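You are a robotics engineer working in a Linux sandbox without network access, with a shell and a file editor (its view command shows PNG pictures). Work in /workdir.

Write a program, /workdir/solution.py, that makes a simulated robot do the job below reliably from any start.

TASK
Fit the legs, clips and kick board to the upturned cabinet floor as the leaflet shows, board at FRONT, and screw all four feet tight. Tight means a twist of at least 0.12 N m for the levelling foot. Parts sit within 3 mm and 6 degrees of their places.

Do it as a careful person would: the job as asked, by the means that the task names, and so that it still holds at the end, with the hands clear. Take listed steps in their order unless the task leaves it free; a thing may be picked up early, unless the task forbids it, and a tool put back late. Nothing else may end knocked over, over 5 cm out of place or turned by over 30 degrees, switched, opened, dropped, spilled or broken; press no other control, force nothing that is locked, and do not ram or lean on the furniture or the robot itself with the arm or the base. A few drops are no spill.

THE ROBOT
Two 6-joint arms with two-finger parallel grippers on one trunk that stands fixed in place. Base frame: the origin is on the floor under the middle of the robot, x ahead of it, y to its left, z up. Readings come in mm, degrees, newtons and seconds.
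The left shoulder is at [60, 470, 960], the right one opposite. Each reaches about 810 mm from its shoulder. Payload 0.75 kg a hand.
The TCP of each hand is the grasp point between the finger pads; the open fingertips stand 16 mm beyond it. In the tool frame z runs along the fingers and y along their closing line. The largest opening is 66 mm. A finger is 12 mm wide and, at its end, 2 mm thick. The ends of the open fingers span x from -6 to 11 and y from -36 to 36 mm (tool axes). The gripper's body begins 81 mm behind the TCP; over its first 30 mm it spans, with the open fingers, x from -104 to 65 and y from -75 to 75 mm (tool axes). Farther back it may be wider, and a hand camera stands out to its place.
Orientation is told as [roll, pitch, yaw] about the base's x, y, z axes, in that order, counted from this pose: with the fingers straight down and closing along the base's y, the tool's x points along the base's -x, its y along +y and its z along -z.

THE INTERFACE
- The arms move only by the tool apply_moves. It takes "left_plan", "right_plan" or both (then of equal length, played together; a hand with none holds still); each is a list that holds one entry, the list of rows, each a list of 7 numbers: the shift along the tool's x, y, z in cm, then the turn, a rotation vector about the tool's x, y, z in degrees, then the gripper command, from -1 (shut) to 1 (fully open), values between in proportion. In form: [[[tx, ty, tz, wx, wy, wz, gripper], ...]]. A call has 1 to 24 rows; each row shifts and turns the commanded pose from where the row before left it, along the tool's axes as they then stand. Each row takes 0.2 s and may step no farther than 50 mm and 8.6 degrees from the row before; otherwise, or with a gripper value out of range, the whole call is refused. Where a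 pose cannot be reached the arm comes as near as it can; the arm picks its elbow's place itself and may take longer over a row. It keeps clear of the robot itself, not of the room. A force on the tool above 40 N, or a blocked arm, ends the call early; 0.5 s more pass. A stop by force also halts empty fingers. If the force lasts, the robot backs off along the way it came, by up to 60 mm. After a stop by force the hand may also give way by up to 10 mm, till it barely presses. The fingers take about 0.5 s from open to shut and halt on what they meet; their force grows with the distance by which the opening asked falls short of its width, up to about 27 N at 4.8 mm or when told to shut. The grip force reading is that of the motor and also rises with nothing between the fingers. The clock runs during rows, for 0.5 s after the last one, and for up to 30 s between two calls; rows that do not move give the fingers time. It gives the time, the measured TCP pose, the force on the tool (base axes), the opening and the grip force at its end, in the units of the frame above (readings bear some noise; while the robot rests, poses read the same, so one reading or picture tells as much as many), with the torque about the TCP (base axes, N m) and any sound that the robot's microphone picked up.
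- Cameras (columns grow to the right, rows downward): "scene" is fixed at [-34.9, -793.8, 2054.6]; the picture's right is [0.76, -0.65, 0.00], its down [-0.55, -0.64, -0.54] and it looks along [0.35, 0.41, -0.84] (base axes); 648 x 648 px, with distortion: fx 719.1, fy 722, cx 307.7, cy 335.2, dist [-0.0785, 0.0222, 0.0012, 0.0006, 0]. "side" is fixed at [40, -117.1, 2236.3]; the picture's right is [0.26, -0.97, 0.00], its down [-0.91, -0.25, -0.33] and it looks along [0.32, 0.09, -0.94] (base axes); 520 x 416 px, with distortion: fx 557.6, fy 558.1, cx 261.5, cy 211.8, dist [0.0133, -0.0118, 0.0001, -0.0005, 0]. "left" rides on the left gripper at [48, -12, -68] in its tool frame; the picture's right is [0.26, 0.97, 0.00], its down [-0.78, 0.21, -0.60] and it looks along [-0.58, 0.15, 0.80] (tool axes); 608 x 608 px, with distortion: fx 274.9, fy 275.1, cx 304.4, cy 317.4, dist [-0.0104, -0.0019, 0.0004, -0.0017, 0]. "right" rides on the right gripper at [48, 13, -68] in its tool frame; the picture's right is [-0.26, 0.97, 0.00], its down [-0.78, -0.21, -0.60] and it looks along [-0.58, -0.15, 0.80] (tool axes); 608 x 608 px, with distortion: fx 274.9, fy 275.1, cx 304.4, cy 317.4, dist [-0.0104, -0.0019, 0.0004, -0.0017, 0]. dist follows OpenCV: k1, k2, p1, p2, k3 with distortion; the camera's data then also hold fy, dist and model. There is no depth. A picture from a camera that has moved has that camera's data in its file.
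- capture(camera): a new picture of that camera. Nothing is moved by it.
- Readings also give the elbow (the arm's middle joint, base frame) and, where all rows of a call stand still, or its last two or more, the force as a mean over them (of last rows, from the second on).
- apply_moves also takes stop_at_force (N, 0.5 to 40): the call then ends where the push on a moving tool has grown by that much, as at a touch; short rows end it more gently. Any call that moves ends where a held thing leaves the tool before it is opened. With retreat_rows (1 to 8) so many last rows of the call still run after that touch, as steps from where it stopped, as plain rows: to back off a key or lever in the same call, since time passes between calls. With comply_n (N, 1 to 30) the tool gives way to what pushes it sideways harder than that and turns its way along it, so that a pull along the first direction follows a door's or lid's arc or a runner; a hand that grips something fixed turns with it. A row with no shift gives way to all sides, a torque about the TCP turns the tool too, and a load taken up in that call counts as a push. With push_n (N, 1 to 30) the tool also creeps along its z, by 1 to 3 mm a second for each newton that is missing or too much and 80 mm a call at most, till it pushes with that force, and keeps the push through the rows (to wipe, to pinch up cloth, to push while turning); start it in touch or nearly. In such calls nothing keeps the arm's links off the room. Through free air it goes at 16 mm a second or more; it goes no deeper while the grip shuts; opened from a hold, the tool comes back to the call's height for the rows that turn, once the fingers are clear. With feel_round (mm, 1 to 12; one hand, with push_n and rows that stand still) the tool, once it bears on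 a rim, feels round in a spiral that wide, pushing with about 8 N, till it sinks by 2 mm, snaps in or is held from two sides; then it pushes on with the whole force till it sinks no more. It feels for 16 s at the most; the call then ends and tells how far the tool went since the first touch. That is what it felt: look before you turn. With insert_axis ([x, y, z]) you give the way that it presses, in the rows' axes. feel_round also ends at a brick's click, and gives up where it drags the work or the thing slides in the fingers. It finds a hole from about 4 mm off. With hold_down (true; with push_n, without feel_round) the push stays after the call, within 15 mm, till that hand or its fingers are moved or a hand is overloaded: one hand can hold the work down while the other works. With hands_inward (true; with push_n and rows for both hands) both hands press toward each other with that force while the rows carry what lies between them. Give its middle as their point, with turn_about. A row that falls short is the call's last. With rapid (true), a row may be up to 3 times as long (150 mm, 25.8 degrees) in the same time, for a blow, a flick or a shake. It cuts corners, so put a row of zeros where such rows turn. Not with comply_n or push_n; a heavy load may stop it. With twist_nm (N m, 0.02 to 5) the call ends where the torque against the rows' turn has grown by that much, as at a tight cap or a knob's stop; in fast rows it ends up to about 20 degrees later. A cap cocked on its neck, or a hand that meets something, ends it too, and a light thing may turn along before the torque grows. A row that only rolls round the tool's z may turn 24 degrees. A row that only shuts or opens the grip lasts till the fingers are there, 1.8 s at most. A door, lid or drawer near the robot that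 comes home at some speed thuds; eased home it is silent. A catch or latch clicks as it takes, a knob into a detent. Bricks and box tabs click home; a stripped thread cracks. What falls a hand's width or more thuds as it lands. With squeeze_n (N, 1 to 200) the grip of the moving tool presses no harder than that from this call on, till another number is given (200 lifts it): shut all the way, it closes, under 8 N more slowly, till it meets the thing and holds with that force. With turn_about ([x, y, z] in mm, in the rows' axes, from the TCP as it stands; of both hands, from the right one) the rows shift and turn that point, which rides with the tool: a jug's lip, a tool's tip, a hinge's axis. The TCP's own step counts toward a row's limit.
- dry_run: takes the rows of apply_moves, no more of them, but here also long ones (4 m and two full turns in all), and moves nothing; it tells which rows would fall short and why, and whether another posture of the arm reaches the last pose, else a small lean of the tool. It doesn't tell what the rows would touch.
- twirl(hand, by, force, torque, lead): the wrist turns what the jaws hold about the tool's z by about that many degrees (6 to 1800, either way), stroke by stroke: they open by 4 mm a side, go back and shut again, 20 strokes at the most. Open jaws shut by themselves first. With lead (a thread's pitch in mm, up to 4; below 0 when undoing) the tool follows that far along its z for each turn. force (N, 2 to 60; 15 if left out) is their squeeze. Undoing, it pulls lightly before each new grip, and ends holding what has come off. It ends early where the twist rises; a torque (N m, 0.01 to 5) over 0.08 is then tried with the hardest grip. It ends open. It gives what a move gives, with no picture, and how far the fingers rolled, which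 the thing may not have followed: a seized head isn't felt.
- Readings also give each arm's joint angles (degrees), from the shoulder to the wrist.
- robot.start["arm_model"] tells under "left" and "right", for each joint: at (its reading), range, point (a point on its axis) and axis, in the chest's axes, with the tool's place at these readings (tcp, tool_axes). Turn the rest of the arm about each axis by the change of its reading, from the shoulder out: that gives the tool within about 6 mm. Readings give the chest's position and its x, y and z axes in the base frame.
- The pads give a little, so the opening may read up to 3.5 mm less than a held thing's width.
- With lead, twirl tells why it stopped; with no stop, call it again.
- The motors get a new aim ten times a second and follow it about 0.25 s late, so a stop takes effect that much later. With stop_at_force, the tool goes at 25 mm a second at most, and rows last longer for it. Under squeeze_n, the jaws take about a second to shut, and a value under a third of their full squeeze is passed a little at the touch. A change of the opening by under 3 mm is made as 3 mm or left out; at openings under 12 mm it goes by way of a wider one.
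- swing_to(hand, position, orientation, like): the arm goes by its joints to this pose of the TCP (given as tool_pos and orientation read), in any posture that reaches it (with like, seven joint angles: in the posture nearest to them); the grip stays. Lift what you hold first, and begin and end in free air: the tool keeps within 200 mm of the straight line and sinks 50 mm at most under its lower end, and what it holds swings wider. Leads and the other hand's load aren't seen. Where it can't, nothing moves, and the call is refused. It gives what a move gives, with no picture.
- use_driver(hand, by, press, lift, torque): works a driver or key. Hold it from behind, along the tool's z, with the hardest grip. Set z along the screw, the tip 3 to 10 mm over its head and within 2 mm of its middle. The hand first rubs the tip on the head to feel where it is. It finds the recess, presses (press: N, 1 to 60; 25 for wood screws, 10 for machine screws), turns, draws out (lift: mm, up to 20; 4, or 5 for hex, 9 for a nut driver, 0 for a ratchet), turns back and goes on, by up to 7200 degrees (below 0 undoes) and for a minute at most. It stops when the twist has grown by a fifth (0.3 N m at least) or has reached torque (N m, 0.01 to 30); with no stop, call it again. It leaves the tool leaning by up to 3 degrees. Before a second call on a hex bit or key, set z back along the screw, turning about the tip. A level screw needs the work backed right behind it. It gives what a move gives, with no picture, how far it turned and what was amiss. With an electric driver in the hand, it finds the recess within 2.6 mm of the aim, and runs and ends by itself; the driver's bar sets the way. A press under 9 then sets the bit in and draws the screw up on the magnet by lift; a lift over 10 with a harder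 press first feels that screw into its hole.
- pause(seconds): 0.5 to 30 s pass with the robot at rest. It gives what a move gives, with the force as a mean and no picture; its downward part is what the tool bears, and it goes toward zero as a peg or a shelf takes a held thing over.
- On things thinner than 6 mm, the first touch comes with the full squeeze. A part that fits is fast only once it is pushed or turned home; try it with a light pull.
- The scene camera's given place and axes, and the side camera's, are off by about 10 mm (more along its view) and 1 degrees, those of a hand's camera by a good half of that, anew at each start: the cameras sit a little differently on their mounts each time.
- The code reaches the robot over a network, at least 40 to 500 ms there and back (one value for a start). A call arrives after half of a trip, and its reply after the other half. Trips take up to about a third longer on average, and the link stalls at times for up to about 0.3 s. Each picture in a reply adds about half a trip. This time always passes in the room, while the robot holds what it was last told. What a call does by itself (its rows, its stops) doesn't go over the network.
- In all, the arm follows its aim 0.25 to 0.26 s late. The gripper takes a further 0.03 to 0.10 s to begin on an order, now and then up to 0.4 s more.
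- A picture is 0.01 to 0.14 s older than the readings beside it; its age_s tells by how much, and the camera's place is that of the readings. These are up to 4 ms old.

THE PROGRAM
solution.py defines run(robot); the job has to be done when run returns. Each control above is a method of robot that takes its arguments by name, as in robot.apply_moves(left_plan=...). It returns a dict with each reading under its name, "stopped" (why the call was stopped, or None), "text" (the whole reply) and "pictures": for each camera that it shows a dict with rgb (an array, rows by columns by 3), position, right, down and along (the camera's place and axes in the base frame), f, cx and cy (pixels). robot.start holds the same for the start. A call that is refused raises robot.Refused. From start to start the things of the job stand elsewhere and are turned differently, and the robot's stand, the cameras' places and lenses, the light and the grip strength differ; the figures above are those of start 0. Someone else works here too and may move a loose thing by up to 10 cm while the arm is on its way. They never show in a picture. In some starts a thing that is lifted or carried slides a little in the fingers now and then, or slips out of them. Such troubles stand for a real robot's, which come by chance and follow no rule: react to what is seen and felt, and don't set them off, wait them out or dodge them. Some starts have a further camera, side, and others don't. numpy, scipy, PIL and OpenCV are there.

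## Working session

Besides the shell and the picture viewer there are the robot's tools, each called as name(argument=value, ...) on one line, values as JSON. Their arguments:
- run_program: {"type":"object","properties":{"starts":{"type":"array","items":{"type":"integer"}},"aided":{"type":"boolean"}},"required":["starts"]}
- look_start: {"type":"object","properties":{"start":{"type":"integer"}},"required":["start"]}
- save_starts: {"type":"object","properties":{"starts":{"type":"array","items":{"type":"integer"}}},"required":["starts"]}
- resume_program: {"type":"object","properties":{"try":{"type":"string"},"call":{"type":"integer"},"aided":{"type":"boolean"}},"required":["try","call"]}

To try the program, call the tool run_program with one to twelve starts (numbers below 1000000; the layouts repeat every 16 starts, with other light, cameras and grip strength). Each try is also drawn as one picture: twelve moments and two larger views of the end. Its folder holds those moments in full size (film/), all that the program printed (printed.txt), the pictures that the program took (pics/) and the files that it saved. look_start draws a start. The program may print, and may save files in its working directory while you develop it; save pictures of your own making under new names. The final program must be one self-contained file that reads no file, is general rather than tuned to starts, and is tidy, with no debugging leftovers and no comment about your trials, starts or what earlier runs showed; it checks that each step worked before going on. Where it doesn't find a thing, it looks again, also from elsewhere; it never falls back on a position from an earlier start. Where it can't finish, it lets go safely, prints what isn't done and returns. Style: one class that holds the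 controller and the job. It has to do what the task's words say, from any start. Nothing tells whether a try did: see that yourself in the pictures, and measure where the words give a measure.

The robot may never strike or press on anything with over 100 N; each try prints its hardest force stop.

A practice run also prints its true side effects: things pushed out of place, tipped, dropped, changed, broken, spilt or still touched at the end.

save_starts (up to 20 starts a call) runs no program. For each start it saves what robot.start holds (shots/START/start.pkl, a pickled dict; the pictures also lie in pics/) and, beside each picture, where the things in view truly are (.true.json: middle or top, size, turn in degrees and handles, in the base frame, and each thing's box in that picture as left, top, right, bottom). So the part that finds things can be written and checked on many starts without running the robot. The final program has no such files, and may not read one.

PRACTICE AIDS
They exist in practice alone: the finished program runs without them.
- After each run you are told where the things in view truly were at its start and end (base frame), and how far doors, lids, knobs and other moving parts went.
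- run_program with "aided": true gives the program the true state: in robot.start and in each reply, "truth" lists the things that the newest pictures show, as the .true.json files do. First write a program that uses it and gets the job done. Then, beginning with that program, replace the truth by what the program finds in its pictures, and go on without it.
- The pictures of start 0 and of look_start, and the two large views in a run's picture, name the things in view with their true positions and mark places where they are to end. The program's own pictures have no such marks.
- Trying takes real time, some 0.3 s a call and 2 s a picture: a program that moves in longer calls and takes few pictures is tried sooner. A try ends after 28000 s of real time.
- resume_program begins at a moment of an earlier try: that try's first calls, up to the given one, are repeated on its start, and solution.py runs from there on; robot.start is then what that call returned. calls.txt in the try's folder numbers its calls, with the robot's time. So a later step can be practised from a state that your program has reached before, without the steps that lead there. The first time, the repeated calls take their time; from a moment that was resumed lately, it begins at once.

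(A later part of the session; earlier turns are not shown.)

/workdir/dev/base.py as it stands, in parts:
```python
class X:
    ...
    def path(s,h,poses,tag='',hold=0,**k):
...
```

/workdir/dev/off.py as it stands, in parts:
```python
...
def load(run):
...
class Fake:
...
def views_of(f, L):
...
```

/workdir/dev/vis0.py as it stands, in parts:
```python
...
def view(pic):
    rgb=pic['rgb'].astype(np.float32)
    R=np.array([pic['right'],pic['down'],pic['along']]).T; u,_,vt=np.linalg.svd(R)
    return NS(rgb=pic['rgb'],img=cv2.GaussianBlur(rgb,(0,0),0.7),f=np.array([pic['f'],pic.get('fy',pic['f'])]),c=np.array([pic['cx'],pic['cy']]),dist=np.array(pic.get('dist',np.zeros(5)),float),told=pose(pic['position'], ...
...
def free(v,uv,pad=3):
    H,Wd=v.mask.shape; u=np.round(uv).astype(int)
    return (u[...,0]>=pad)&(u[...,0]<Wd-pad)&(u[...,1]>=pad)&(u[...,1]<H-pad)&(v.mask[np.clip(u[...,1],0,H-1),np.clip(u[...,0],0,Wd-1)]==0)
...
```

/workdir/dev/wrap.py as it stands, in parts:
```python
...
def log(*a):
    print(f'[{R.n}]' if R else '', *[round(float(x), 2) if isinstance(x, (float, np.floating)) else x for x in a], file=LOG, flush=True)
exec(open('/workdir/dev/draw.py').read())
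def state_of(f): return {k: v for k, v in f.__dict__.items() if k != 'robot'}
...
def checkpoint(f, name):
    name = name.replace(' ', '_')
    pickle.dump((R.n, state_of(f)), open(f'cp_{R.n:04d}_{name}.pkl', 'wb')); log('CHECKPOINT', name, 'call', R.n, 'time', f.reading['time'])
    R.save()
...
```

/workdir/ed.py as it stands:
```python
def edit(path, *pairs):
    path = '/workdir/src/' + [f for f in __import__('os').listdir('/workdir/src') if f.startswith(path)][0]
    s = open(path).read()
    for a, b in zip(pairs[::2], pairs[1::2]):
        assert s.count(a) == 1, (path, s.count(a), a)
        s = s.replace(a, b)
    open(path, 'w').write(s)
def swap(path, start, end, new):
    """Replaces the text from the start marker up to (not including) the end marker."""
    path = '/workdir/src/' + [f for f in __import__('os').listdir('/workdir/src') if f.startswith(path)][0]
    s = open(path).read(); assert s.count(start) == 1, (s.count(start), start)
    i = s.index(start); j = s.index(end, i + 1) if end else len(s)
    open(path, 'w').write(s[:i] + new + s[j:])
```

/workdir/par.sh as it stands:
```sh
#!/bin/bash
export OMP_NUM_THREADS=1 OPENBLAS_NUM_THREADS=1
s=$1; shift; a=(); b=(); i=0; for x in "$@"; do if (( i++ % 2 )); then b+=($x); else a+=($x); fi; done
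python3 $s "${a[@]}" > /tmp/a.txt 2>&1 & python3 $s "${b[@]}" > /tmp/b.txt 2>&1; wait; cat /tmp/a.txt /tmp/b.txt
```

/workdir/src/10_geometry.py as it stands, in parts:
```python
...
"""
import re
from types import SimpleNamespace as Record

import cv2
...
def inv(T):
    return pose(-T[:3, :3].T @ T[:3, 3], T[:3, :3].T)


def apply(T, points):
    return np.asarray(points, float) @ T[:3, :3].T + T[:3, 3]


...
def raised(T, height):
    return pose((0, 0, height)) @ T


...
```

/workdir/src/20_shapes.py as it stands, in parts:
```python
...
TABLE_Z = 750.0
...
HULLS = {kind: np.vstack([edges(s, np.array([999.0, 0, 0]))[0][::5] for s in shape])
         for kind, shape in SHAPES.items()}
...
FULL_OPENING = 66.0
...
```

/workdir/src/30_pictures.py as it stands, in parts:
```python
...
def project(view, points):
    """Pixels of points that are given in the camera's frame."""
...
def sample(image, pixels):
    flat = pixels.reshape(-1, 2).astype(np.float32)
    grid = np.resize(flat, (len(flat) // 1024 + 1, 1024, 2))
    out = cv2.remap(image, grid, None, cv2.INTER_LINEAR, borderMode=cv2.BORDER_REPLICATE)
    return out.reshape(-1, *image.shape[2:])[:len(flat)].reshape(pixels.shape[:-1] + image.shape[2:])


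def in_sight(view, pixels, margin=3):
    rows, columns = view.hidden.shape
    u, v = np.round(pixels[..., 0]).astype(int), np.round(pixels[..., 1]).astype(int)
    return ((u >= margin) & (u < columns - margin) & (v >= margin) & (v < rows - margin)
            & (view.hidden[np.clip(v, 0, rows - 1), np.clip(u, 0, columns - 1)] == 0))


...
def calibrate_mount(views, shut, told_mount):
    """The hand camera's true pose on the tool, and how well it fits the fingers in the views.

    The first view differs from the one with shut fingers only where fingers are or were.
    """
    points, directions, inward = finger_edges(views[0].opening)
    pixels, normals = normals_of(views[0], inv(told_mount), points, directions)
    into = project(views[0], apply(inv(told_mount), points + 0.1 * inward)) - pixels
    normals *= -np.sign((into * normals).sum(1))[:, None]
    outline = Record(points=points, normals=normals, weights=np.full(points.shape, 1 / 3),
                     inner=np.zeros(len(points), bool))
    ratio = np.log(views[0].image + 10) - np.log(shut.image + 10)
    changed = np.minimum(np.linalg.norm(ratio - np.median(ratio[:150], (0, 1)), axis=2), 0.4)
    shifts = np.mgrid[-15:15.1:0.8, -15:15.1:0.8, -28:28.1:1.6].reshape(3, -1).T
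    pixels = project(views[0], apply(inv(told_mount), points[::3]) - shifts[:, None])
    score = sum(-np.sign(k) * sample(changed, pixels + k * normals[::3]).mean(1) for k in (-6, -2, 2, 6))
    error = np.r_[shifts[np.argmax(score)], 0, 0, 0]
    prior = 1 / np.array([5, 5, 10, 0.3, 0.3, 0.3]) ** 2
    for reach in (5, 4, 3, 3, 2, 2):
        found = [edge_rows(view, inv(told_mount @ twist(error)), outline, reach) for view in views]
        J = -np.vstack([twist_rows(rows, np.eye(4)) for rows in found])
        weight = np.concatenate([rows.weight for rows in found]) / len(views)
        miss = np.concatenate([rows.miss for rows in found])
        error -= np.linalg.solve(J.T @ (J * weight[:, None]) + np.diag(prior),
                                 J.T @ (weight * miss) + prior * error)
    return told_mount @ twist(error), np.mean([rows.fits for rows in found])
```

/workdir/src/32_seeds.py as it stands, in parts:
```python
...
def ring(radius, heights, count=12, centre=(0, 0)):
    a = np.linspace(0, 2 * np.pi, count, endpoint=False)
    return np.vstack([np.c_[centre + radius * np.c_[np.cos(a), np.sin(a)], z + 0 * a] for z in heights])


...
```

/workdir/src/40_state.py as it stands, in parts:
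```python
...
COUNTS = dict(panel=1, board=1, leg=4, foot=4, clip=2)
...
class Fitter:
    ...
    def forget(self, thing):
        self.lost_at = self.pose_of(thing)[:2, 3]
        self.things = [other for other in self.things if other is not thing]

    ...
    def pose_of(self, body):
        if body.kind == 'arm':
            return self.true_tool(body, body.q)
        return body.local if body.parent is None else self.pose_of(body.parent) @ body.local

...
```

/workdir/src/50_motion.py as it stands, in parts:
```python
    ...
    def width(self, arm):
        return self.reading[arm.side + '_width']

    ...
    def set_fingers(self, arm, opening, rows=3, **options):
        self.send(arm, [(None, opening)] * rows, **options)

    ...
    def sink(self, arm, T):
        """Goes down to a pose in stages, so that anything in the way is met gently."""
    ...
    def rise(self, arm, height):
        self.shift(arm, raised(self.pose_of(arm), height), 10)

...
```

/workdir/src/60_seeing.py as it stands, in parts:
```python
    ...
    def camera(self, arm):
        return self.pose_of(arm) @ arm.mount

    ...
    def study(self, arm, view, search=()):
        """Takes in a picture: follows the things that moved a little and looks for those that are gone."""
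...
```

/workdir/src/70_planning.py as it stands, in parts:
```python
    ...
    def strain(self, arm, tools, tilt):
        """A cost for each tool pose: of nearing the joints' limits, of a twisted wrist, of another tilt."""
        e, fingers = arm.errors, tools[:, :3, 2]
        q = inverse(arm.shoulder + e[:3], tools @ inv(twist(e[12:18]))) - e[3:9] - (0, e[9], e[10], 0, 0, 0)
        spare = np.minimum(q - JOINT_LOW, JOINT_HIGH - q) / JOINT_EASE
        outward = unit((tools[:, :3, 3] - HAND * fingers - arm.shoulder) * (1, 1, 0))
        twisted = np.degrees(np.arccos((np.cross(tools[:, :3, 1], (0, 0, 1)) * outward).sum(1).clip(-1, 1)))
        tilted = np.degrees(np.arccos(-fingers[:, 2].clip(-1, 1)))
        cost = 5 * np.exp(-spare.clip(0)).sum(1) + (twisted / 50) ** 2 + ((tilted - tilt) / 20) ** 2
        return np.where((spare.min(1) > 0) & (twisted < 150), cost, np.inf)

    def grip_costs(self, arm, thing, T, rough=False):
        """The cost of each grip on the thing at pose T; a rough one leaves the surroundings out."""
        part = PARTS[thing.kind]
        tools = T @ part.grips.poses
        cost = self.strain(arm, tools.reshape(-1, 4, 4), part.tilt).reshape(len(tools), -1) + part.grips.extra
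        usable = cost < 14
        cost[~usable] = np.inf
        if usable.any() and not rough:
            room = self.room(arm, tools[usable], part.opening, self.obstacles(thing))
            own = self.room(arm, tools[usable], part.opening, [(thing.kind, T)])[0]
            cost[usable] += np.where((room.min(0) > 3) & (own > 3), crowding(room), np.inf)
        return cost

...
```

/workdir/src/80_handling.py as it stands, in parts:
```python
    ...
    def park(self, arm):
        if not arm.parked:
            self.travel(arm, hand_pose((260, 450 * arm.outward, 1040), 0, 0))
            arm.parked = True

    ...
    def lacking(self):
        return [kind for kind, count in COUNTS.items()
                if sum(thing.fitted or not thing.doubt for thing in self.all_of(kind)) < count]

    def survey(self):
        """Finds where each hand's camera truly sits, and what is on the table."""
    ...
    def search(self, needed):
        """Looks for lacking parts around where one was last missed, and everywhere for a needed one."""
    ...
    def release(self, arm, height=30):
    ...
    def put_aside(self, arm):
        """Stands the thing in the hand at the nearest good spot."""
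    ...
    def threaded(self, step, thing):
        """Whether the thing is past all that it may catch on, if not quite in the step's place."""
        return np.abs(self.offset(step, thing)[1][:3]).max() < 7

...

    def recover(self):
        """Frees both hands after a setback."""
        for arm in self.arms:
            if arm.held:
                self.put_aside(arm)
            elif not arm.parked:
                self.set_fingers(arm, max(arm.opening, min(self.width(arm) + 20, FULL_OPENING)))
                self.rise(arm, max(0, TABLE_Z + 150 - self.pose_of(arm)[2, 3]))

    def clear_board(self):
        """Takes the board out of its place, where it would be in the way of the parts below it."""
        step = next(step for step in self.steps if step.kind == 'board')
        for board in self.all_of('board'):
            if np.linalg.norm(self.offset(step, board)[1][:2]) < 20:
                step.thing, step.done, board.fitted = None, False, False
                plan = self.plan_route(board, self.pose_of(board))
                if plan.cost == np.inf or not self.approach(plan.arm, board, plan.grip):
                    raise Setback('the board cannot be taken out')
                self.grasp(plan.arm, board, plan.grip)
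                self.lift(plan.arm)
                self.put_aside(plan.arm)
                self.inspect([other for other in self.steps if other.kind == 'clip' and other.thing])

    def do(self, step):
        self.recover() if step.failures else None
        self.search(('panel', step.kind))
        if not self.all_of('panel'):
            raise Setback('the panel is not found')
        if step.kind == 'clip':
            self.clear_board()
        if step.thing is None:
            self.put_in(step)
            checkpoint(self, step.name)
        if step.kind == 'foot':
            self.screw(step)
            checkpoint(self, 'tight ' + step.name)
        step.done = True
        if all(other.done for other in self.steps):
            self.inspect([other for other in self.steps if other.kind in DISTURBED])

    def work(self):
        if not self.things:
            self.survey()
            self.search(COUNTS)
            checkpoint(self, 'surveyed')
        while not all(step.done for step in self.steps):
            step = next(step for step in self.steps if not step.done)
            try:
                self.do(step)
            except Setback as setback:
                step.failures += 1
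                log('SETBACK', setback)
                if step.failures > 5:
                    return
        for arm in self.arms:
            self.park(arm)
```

```bash
cd /workdir && cat > /tmp/e2.py <<'E'
import sys; sys.path.insert(0,'/workdir')
from ed import *
edit('70', "5 * np.exp(-spare.clip(0)).sum(1)", "5 * np.exp(-spare.clip(-1)).sum(1)", "(spare.min(1) > 0) &", "(spare.min(1) > -0.5) &",
  "usable = cost < 14", "usable = cost < 20")
edit('10', "import re\n", "import re\nfrom contextlib import suppress\n")
swap('80', "    def recover(self):", "    def clear_board", '''    def free(self, arm):
        """Empties a hand after a setback and lifts it clear; a part that is nearly in its place stays there."""
        if arm.held and any(self.threaded(step, arm.held) for step in self.steps if step.kind == arm.held.kind):
            self.release(arm)
        elif arm.held:
            self.put_aside(arm)
        elif not arm.parked:
            self.set_fingers(arm, max(arm.opening, min(self.width(arm) + 20, FULL_OPENING)))
            self.rise(arm, max(0, TABLE_Z + 150 - self.pose_of(arm)[2, 3]))

    def let_down(self, arm):
        """Lowers what is still in the hand until it bears on something, and lets go."""
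        if arm.held:
            lowest = apply(self.pose_of(arm.held), HULLS[arm.held.kind])[:, 2].min()
            with suppress(Setback):
                self.sink(arm, raised(self.pose_of(arm), TABLE_Z - lowest))
            self.release(arm)

''')
edit('80', "        self.recover() if step.failures else None\n", """        for arm in self.arms if step.failures else ():
            self.free(arm)
""")
s=open('/workdir/src/80_handling.py').read()
s=s[:s.index("    def work(self):")]+'''    def assemble(self):
        if not self.things:
            self.survey()
            self.search(COUNTS)
            checkpoint(self, 'surveyed')
        while not all(step.done for step in self.steps):
            step = next(step for step in self.steps if not step.done)
            try:
                self.do(step)
            except Setback as setback:
                step.failures += 1
                log('SETBACK', setback)
                if step.failures > 5:
                    raise

    def work(self):
        """Does the job; however that ends, the hands are left empty and clear."""
        try:
            self.assemble()
        except (Setback, self.robot.Refused) as reason:
            print(f'Gave up: {reason}.')
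            for arm in self.arms:
                for action in (self.free, self.let_down):
                    with suppress(Setback, self.robot.Refused):
                        action(arm)
        for arm in self.arms:
            with suppress(Setback, self.robot.Refused):
                self.park(arm)
        undone = [step.name for step in self.steps if not step.done]
        print(f'Not done: {", ".join(undone)}.' if undone else 'All parts are in place and all feet are tight.')


def run(robot):
    Fitter(robot).work()
'''
open('/workdir/src/80_handling.py','w').write(s)
E
python3 /tmp/e2.py && ./build.sh dev/rec.py dev/wrap.py && time ./par.sh dev/t12.py 1 2 3 5 6 7 8 9 11 13 14 15 | cut -c1-200
```

```text
1947 solution.py
1 21s 3 6 6 6 12 12 12 12  p0/0 l2/-0 c3/0 b1/-0 r2/179 c2/-0 l2/2 l2/-2 l3/1 f1/-0 f2/0 f2/0 [11.45  7.06 -0.19]
3 16s 4 5 5 5 12 13 13 13  p0/0 b1/0 r1/-180 c3/0 c3/0 l3/-1 l2/-1 l2/0 l1/1 f2/-0 f2/-0 f3/-0 f3/0 [ 7.59 -2.39 -0.45]
6 18s 5 5 5 5 11 13 13 13  p0/0 b1/0 r1/-180 c3/1 c2/0 l3/0 l4/0 l2/1 l2/2 f2/0 f3/0 f3/0 f5/-0 [-7.39  5.38 -0.52]
8 16s 4 5 5 5 11 13 13 13  p0/0 b1/-0 r0/180 c1/1 c1/1 l2/-0 l2/3 l1/-2 l1/1 f1/0 f1/-0 f1/0 f2/-0 [ 7.41  8.84 -0.64]
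11 18s 4 6 6 6 13 13 13 13  p0/0 b4/-1 r2/179 c3/-0 f699/0 c3/-2 l2/6 l3/2 l4/1 l3/-1 f2/0 f4/0 f3/0 [ 3.11 -6.79 -0.57]
14 16s 4 6 6 6 10 14 14 14  p0/0 b2/0 r2/179 c3/-0 f708/0 c3/-1 l1/3 l1/-2 l1/5 f2/-0 l1/-2 f2/0 f1/0 f2/0 [-0.84 -1.5   0.86]
2 20s 4 6 6 6 12 14 14 14  p0/0 b1/-0 r2/180 c3/0 f703/-0 c2/0 l0/-4 l1/8 l1/3 l1/-10 f1/-0 f1/-0 f1/0 f2/-0 [2.68 0.42 0.81]
5 16s 4 5 5 5 11 12 13 13  p0/0 b0/1 c1/1 c1/1 l2/7 l1/-0 l3/-0 l2/2 f2/-0 f3/-0 f3/-0 f2/0 [-2.43 -7.15  0.25]
7 17s 4 5 5 5 10 13 13 13  p0/0 b1/0 r1/180 c1/0 c2/1 l3/5 l2/8 l3/-7 l2/3 f2/0 f3/0 f2/0 f2/0 [-0.57 -2.3  -0.8 ]
Traceback (most recent call last):
  File "/workdir/dev/t12.py", line 9, in <module>
    arm.mount,sh=calibrate_mount(vs,shut,arm.told_mount)
                 ~~~~~~~~~~~~~~~^^^^^^^^^^^^^^^^^^^^^^^^
  File "src", line 616, in calibrate_mount
ValueError: setting an array element with a sequence. The requested array has an inhomogeneous shape after 1 dimensions. The detected shape was (4,) + inhomogeneous part.
real	1m46.825s
user	2m38.099s
sys	0m2.610s
```

```bash
cd /workdir && python3 - <<'E'
import sys; sys.path.insert(0,'/workdir')
from ed import *
edit('30', "np.mean([rows.fits for rows in found])", "np.concatenate([rows.fits for rows in found]).mean()")
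E
cat dev/t12.py; cat > /tmp/t.py <<'E'
exec(open('/workdir/dev/off.py').read())
for run in sorted(glob.glob('runs/018_start*')):
    for p in sorted(glob.glob(run+'/cp_*'))[:1]+sorted(glob.glob(run+'/cp_*front_board*'))[-1:]:
        n,d=pickle.load(open(p,'rb'))
        print(run[-2:],n,[(t.local[:2,3].round().tolist(),round(t.trust,2),t.doubt) for t in d['things'] if t.kind=='foot'])
E
python3 /tmp/t.py | sed 's/np.float64//g' | cut -c1-220
```

```text
exec(open('/workdir/dev/off.py').read())
VERB='v' in sys.argv; sys.argv=[a for a in sys.argv if a!='v']
def log(*a):
    if VERB: print(*[round(x,2) if isinstance(x,float) else x for x in a])
for n in map(int,sys.argv[1:]):
    L=load(f'runs/007_start{n}'); f=Fitter(Fake(L)); V=views_of(f,L); tt=start_truth(n); t0=time.time(); out=''; ims=[]
    for arm in f.arms:
        vs=V[arm.side]; shut=vs.pop(1)
        arm.mount,sh=calibrate_mount(vs,shut,arm.told_mount)
        for k,v in enumerate(vs):
            f.study(arm,v,[k for k in COUNTS if len(f.all_of(k))<COUNTS[k]]); out+=f'{len(f.things)} '
            log('view',arm.side,k,' '.join(f'{t.kind[0]}:{t.share:.2f}/{t.points}' for t in f.things if t.points)); ims.append(drawn(f,arm,v,1,f'{n} {arm.side}{k}'))
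    mont(ims,4,f'v/s{n}.png')
    D=f.pose_of(f.panel)@inv(tt[0][1]) if f.all_of('panel') else np.eye(4)
    for th in f.things:
        c=[untwist(inv(D@T)@f.pose_of(th)) for k,T,_ in tt if k==th.kind]
        if not c: continue
        e=min(c,key=lambda e:np.linalg.norm(e[:3])); per={'leg':90,'foot':0.001}.get(th.kind,360)
        out+=f' {th.kind[0]}{np.linalg.norm(e[:3]):.0f}/{wrapped(e[5],per):.0f}'+('?' if th.doubt else '')
    print(n,f'{time.time()-t0:.0f}s',out,untwist(D)[[0,1,5]],flush=True)
22 26 [([562.0, -205.0], (0.82), 0), ([639.0, -213.0], (0.78), 0), ([583.0, -302.0], (0.88), 0), ([698.0, -319.0], (0.95), 0)]
22 297 [([562.0, -205.0], (0.84), 0), ([639.0, -213.0], (0.86), 0), ([583.0, -301.0], (0.94), 0), ([697.0, -319.0], (0.9), 0)]
23 37 [([597.0, -225.0], (0.94), 0), ([589.0, -313.0], (0.91), 0), ([690.0, -302.0], (0.96), 0), ([693.0, -232.0], (0.84), 0)]
23 379 [([596.0, -225.0], (0.85), 0), ([588.0, -312.0], (0.94), 0), ([689.0, -301.0], (0.92), 0), ([692.0, -231.0], (0.87), 0)]
24 26 [([600.0, -204.0], (0.79), 0), ([674.0, -216.0], (0.76), 0), ([599.0, -297.0], (0.84), 0), ([783.0, -286.0], (0.9), 0)]
24 278 [([601.0, -204.0], (0.82), 0), ([674.0, -215.0], (0.83), 0), ([600.0, -297.0], (0.84), 0), ([781.0, -297.0], (0.82), 0)]
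25 26 [([549.0, -220.0], (0.75), 0), ([644.0, -224.0], (0.8), 0), ([585.0, -292.0], (0.79), 0), ([671.0, -318.0], (0.94), 0)]
25 284 [([550.0, -220.0], (0.92), 0), ([644.0, -224.0], (0.87), 0), ([585.0, -292.0], (0.95), 0), ([671.0, -318.0], (0.89), 0)]
26 26 [([712.0, -163.0], (0.95), 0), ([582.0, -154.0], (0.86), 0), ([665.0, -241.0], (0.94), 0), ([586.0, -270.0], (0.88), 0)]
26 242 [([713.0, -162.0], (0.94), 0), ([582.0, -153.0], (0.88), 0), ([665.0, -240.0], (0.91), 0), ([586.0, -268.0], (0.91), 0)]
27 26 [([579.0, -332.0], (0.89), 0), ([577.0, -221.0], (0.78), 0), ([724.0, -309.0], (0.98), 0), ([697.0, -222.0], (0.85), 0)]
27 1039 [([88.0, 105.0], (0.78), 0), ([88.0, -105.0], (0.88), 0), ([-58.0, 105.0], (0.88), 0), ([-58.0, -105.0], (0.87), 0)]
28 26 [([666.0, -223.0], (0.78), 0), ([589.0, -328.0], (0.73), 0), ([664.0, -319.0], (0.91), 0), ([592.0, -229.0], (0.82), 0)]
28 283 [([667.0, -222.0], (0.88), 0), ([590.0, -327.0], (0.86), 0), ([665.0, -318.0], (0.78), 0), ([594.0, -229.0], (0.77), 0)]
29 26 [([659.0, -220.0], (0.92), 0), ([572.0, -219.0], (0.71), 0), ([579.0, -296.0], (0.83), 0), ([736.0, -279.0], (0.93), 0)]
29 267 [([660.0, -220.0], (0.84), 0), ([572.0, -219.0], (0.81), 0), ([580.0, -295.0], (0.87), 0), ([737.0, -279.0], (0.82), 0)]
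30 26 [([641.0, -369.0], (0.78), 0), ([642.0, -270.0], (0.8), 0), ([729.0, -340.0], (0.69), 0), ([736.0, -257.0], (0.76), 0)]
31 26 [([675.0, -212.0], (0.84), 0), ([589.0, -289.0], (0.89), 0), ([592.0, -213.0], (0.84), 0), ([757.0, -285.0], (0.95), 0)]
32 26 [([698.0, -226.0], (0.92), 0), ([592.0, -224.0], (0.73), 0), ([706.0, -318.0], (0.94), 0), ([595.0, -302.0], (0.83), 0)]
33 26 [([681.0, -103.0], (0.8), 0), ([598.0, -115.0], (0.85), 0), ([693.0, -189.0], (0.89), 0), ([583.0, -207.0], (0.91), 0)]
33 237 [([680.0, -102.0], (0.85), 0), ([596.0, -115.0], (0.88), 0), ([692.0, -188.0], (0.89), 0), ([582.0, -207.0], (0.89), 0)]
```

```bash
cd /workdir && python3 dev/t12.py v 11 2>&1 | grep -E "foot|view" | cut -c1-170 | head -30
```

```text
view left 0 p:0.91/429 b:0.78/169 r:0.78/172 c:0.86/178
    seed foot [632. 473.] 0.76 100
    seed foot [872. 527.] 0.33 70
view left 1 p:0.94/284 b:0.92/24 r:0.92/88 c:0.90/143 f:0.76/100 c:0.74/181
view left 2 p:0.96/291 b:0.83/126 r:0.90/167 c:0.84/167 f:0.73/26 c:0.80/176
    again foot 10.65 -22.8 -7.4 0.46
view left 3 p:0.98/252 b:0.96/28 r:0.87/99 c:0.76/197 f:0.31/71 c:0.68/132
    seed foot [ 560. -226.] 0.91 97
    seed foot [ 557. -340.] 0.98 61
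    seed foot [ 434. -388.] 0.33 61
    seed foot [ 677. -229.] 0.98 117
    seed foot [ 497. -391.] 0.17 81
view right 0 p:0.85/517 b:0.86/140 r:0.93/30 l:0.97/80 l:0.90/101 l:0.96/95 l:1.00/64 f:0.91/97 f:0.98/61 f:0.98/117
view right 1 p:0.95/244 l:0.97/67 l:1.00/69 l:0.98/63 l:1.00/61 f:0.89/65 f:0.91/82 f:0.90/117
view right 2 p:0.87/372 l:1.00/53 l:0.96/79 l:0.98/59 l:1.00/40 f:0.85/79 f:0.72/90 f:0.94/106
view right 3 p:0.96/359 l:0.75/75 l:0.91/114 l:0.87/118 l:0.92/92 f:0.94/66 f:0.74/46 f:0.90/114
```

View /workdir/v/s11.png

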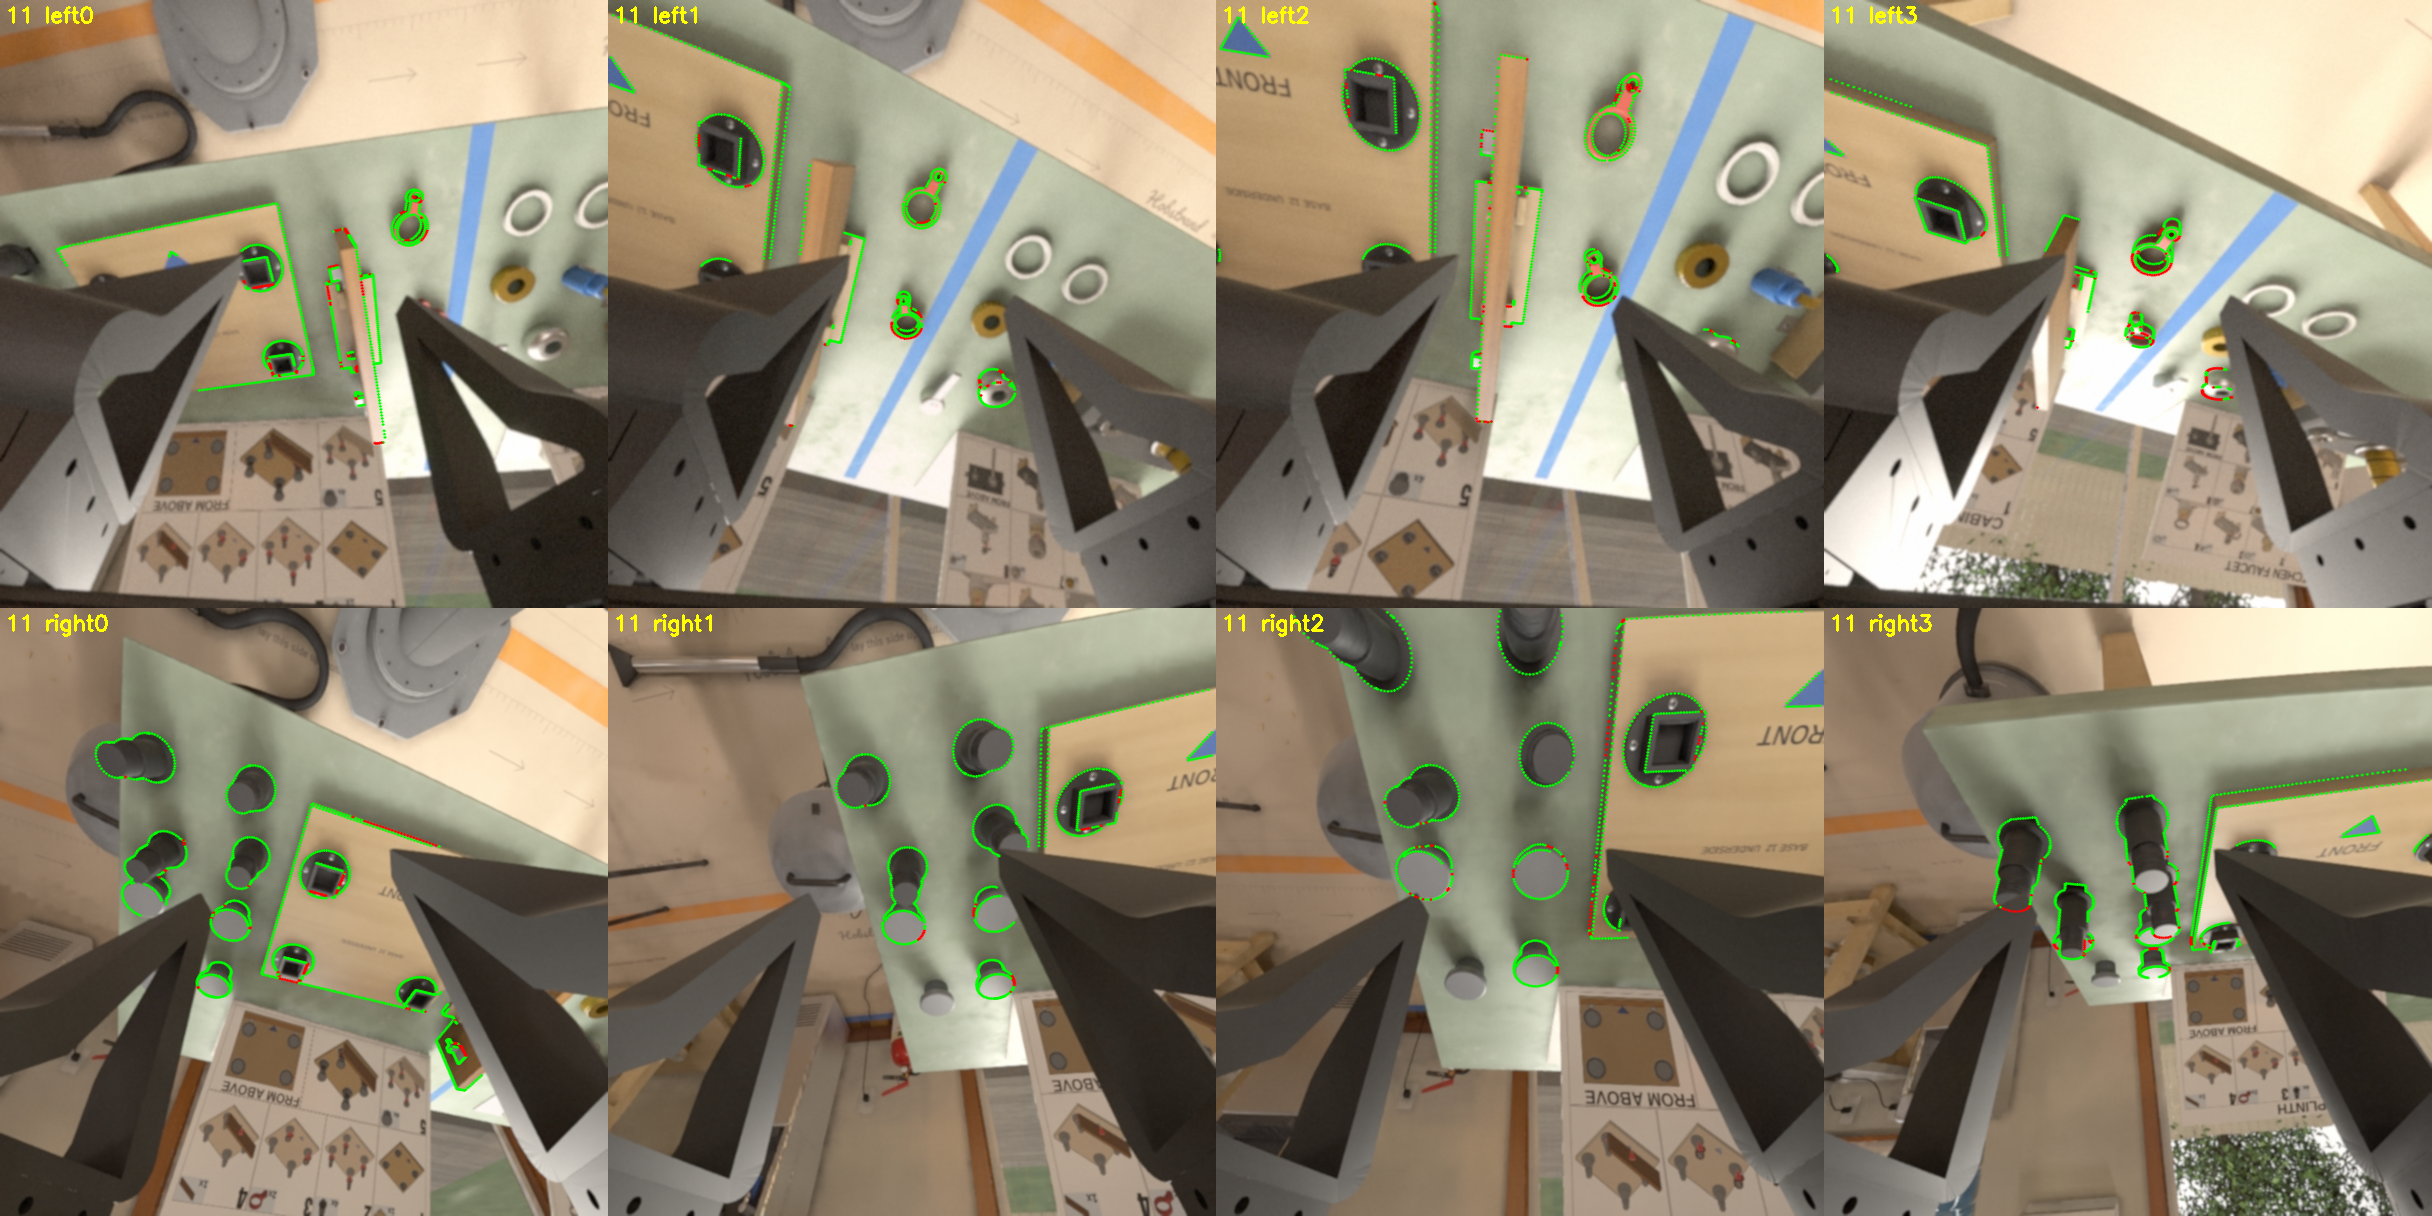

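```bash
cd /workdir && cat > /tmp/t.py <<'E'
exec(open('/workdir/dev/off.py').read())
def log(*a): pass
_t=Fitter.try_seed
def ts(self,arm,view,kind,T):
    th=_t(self,arm,view,kind,T)
    if th and kind=='foot':
        px=project(view,apply(inv(self.camera(arm))@self.pose_of(th),np.vstack([ring(r,[36],n) for r,n in ((3,4),(10,8),(18,12))])))
        v=np.log(sample(view.image,px[in_sight(view,px)]).mean(1)+10)
        OUT.append(f"{'FALSE' if T[1,3]>200 else ''}{th.share:.2f}/{len(v)}/{v.std():.2f}/{np.percentile(np.abs(v-np.median(v)),60):.2f}")
        if T[1,3]>200: self.forget(th); return None
    return th
Fitter.try_seed=ts
for n in map(int,sys.argv[1:]):
    OUT=[]
    L=load(f'runs/007_start{n}'); f=Fitter(Fake(L)); V=views_of(f,L)
    for arm in f.arms:
        vs=V[arm.side]; shut=vs.pop(1)
        arm.mount,sh=calibrate_mount(vs,shut,arm.told_mount)
        for k,v in enumerate(vs): f.study(arm,v,f.lacking())
    print(n,*OUT,flush=True)
E
cp /tmp/t.py dev/t20.py; ./par.sh dev/t20.py 1 2 3 5 6 7 8 9 11 13 14 15 | cut -c1-200
```

```text
1 0.72/24/0.03/0.03 0.87/24/0.02/0.01 0.83/24/0.04/0.02
3 0.89/24/0.03/0.03 0.95/24/0.03/0.03 0.95/17/0.01/0.01 1.00/24/0.03/0.03
6 0.83/24/0.03/0.03 0.72/24/0.03/0.02 0.99/24/0.07/0.06 0.98/24/0.03/0.03
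8 0.85/24/0.04/0.03 0.89/24/0.05/0.05 0.97/24/0.03/0.02 0.97/24/0.05/0.05
11 FALSE0.76/24/0.60/0.53 0.91/24/0.01/0.01 0.98/22/0.01/0.01 0.98/24/0.08/0.08 0.95/24/0.05/0.04
14 FALSE0.69/24/0.57/0.47 0.90/12/0.01/0.01 0.92/24/0.04/0.03 0.81/24/0.04/0.04 0.75/24/0.03/0.03
2 FALSE0.69/21/0.73/0.78 0.73/24/0.01/0.01 0.94/24/0.05/0.05 0.89/24/0.03/0.02 1.00/24/0.05/0.05
5 0.87/24/0.02/0.02 0.79/24/0.02/0.02 0.69/24/0.01/0.01 0.74/24/0.03/0.02
7 0.91/22/0.01/0.01 0.89/24/0.02/0.02 0.83/24/0.04/0.04 0.87/24/0.02/0.01
9 0.81/24/0.03/0.03 0.79/24/0.04/0.04 0.76/24/0.03/0.02 0.97/24/0.03/0.02
13 0.85/24/0.03/0.03 0.96/24/0.03/0.03 0.95/24/0.05/0.05 0.96/24/0.05/0.04
15 0.94/24/0.03/0.03 0.71/24/0.01/0.01 0.81/24/0.03/0.02 0.96/24/0.03/0.03
```

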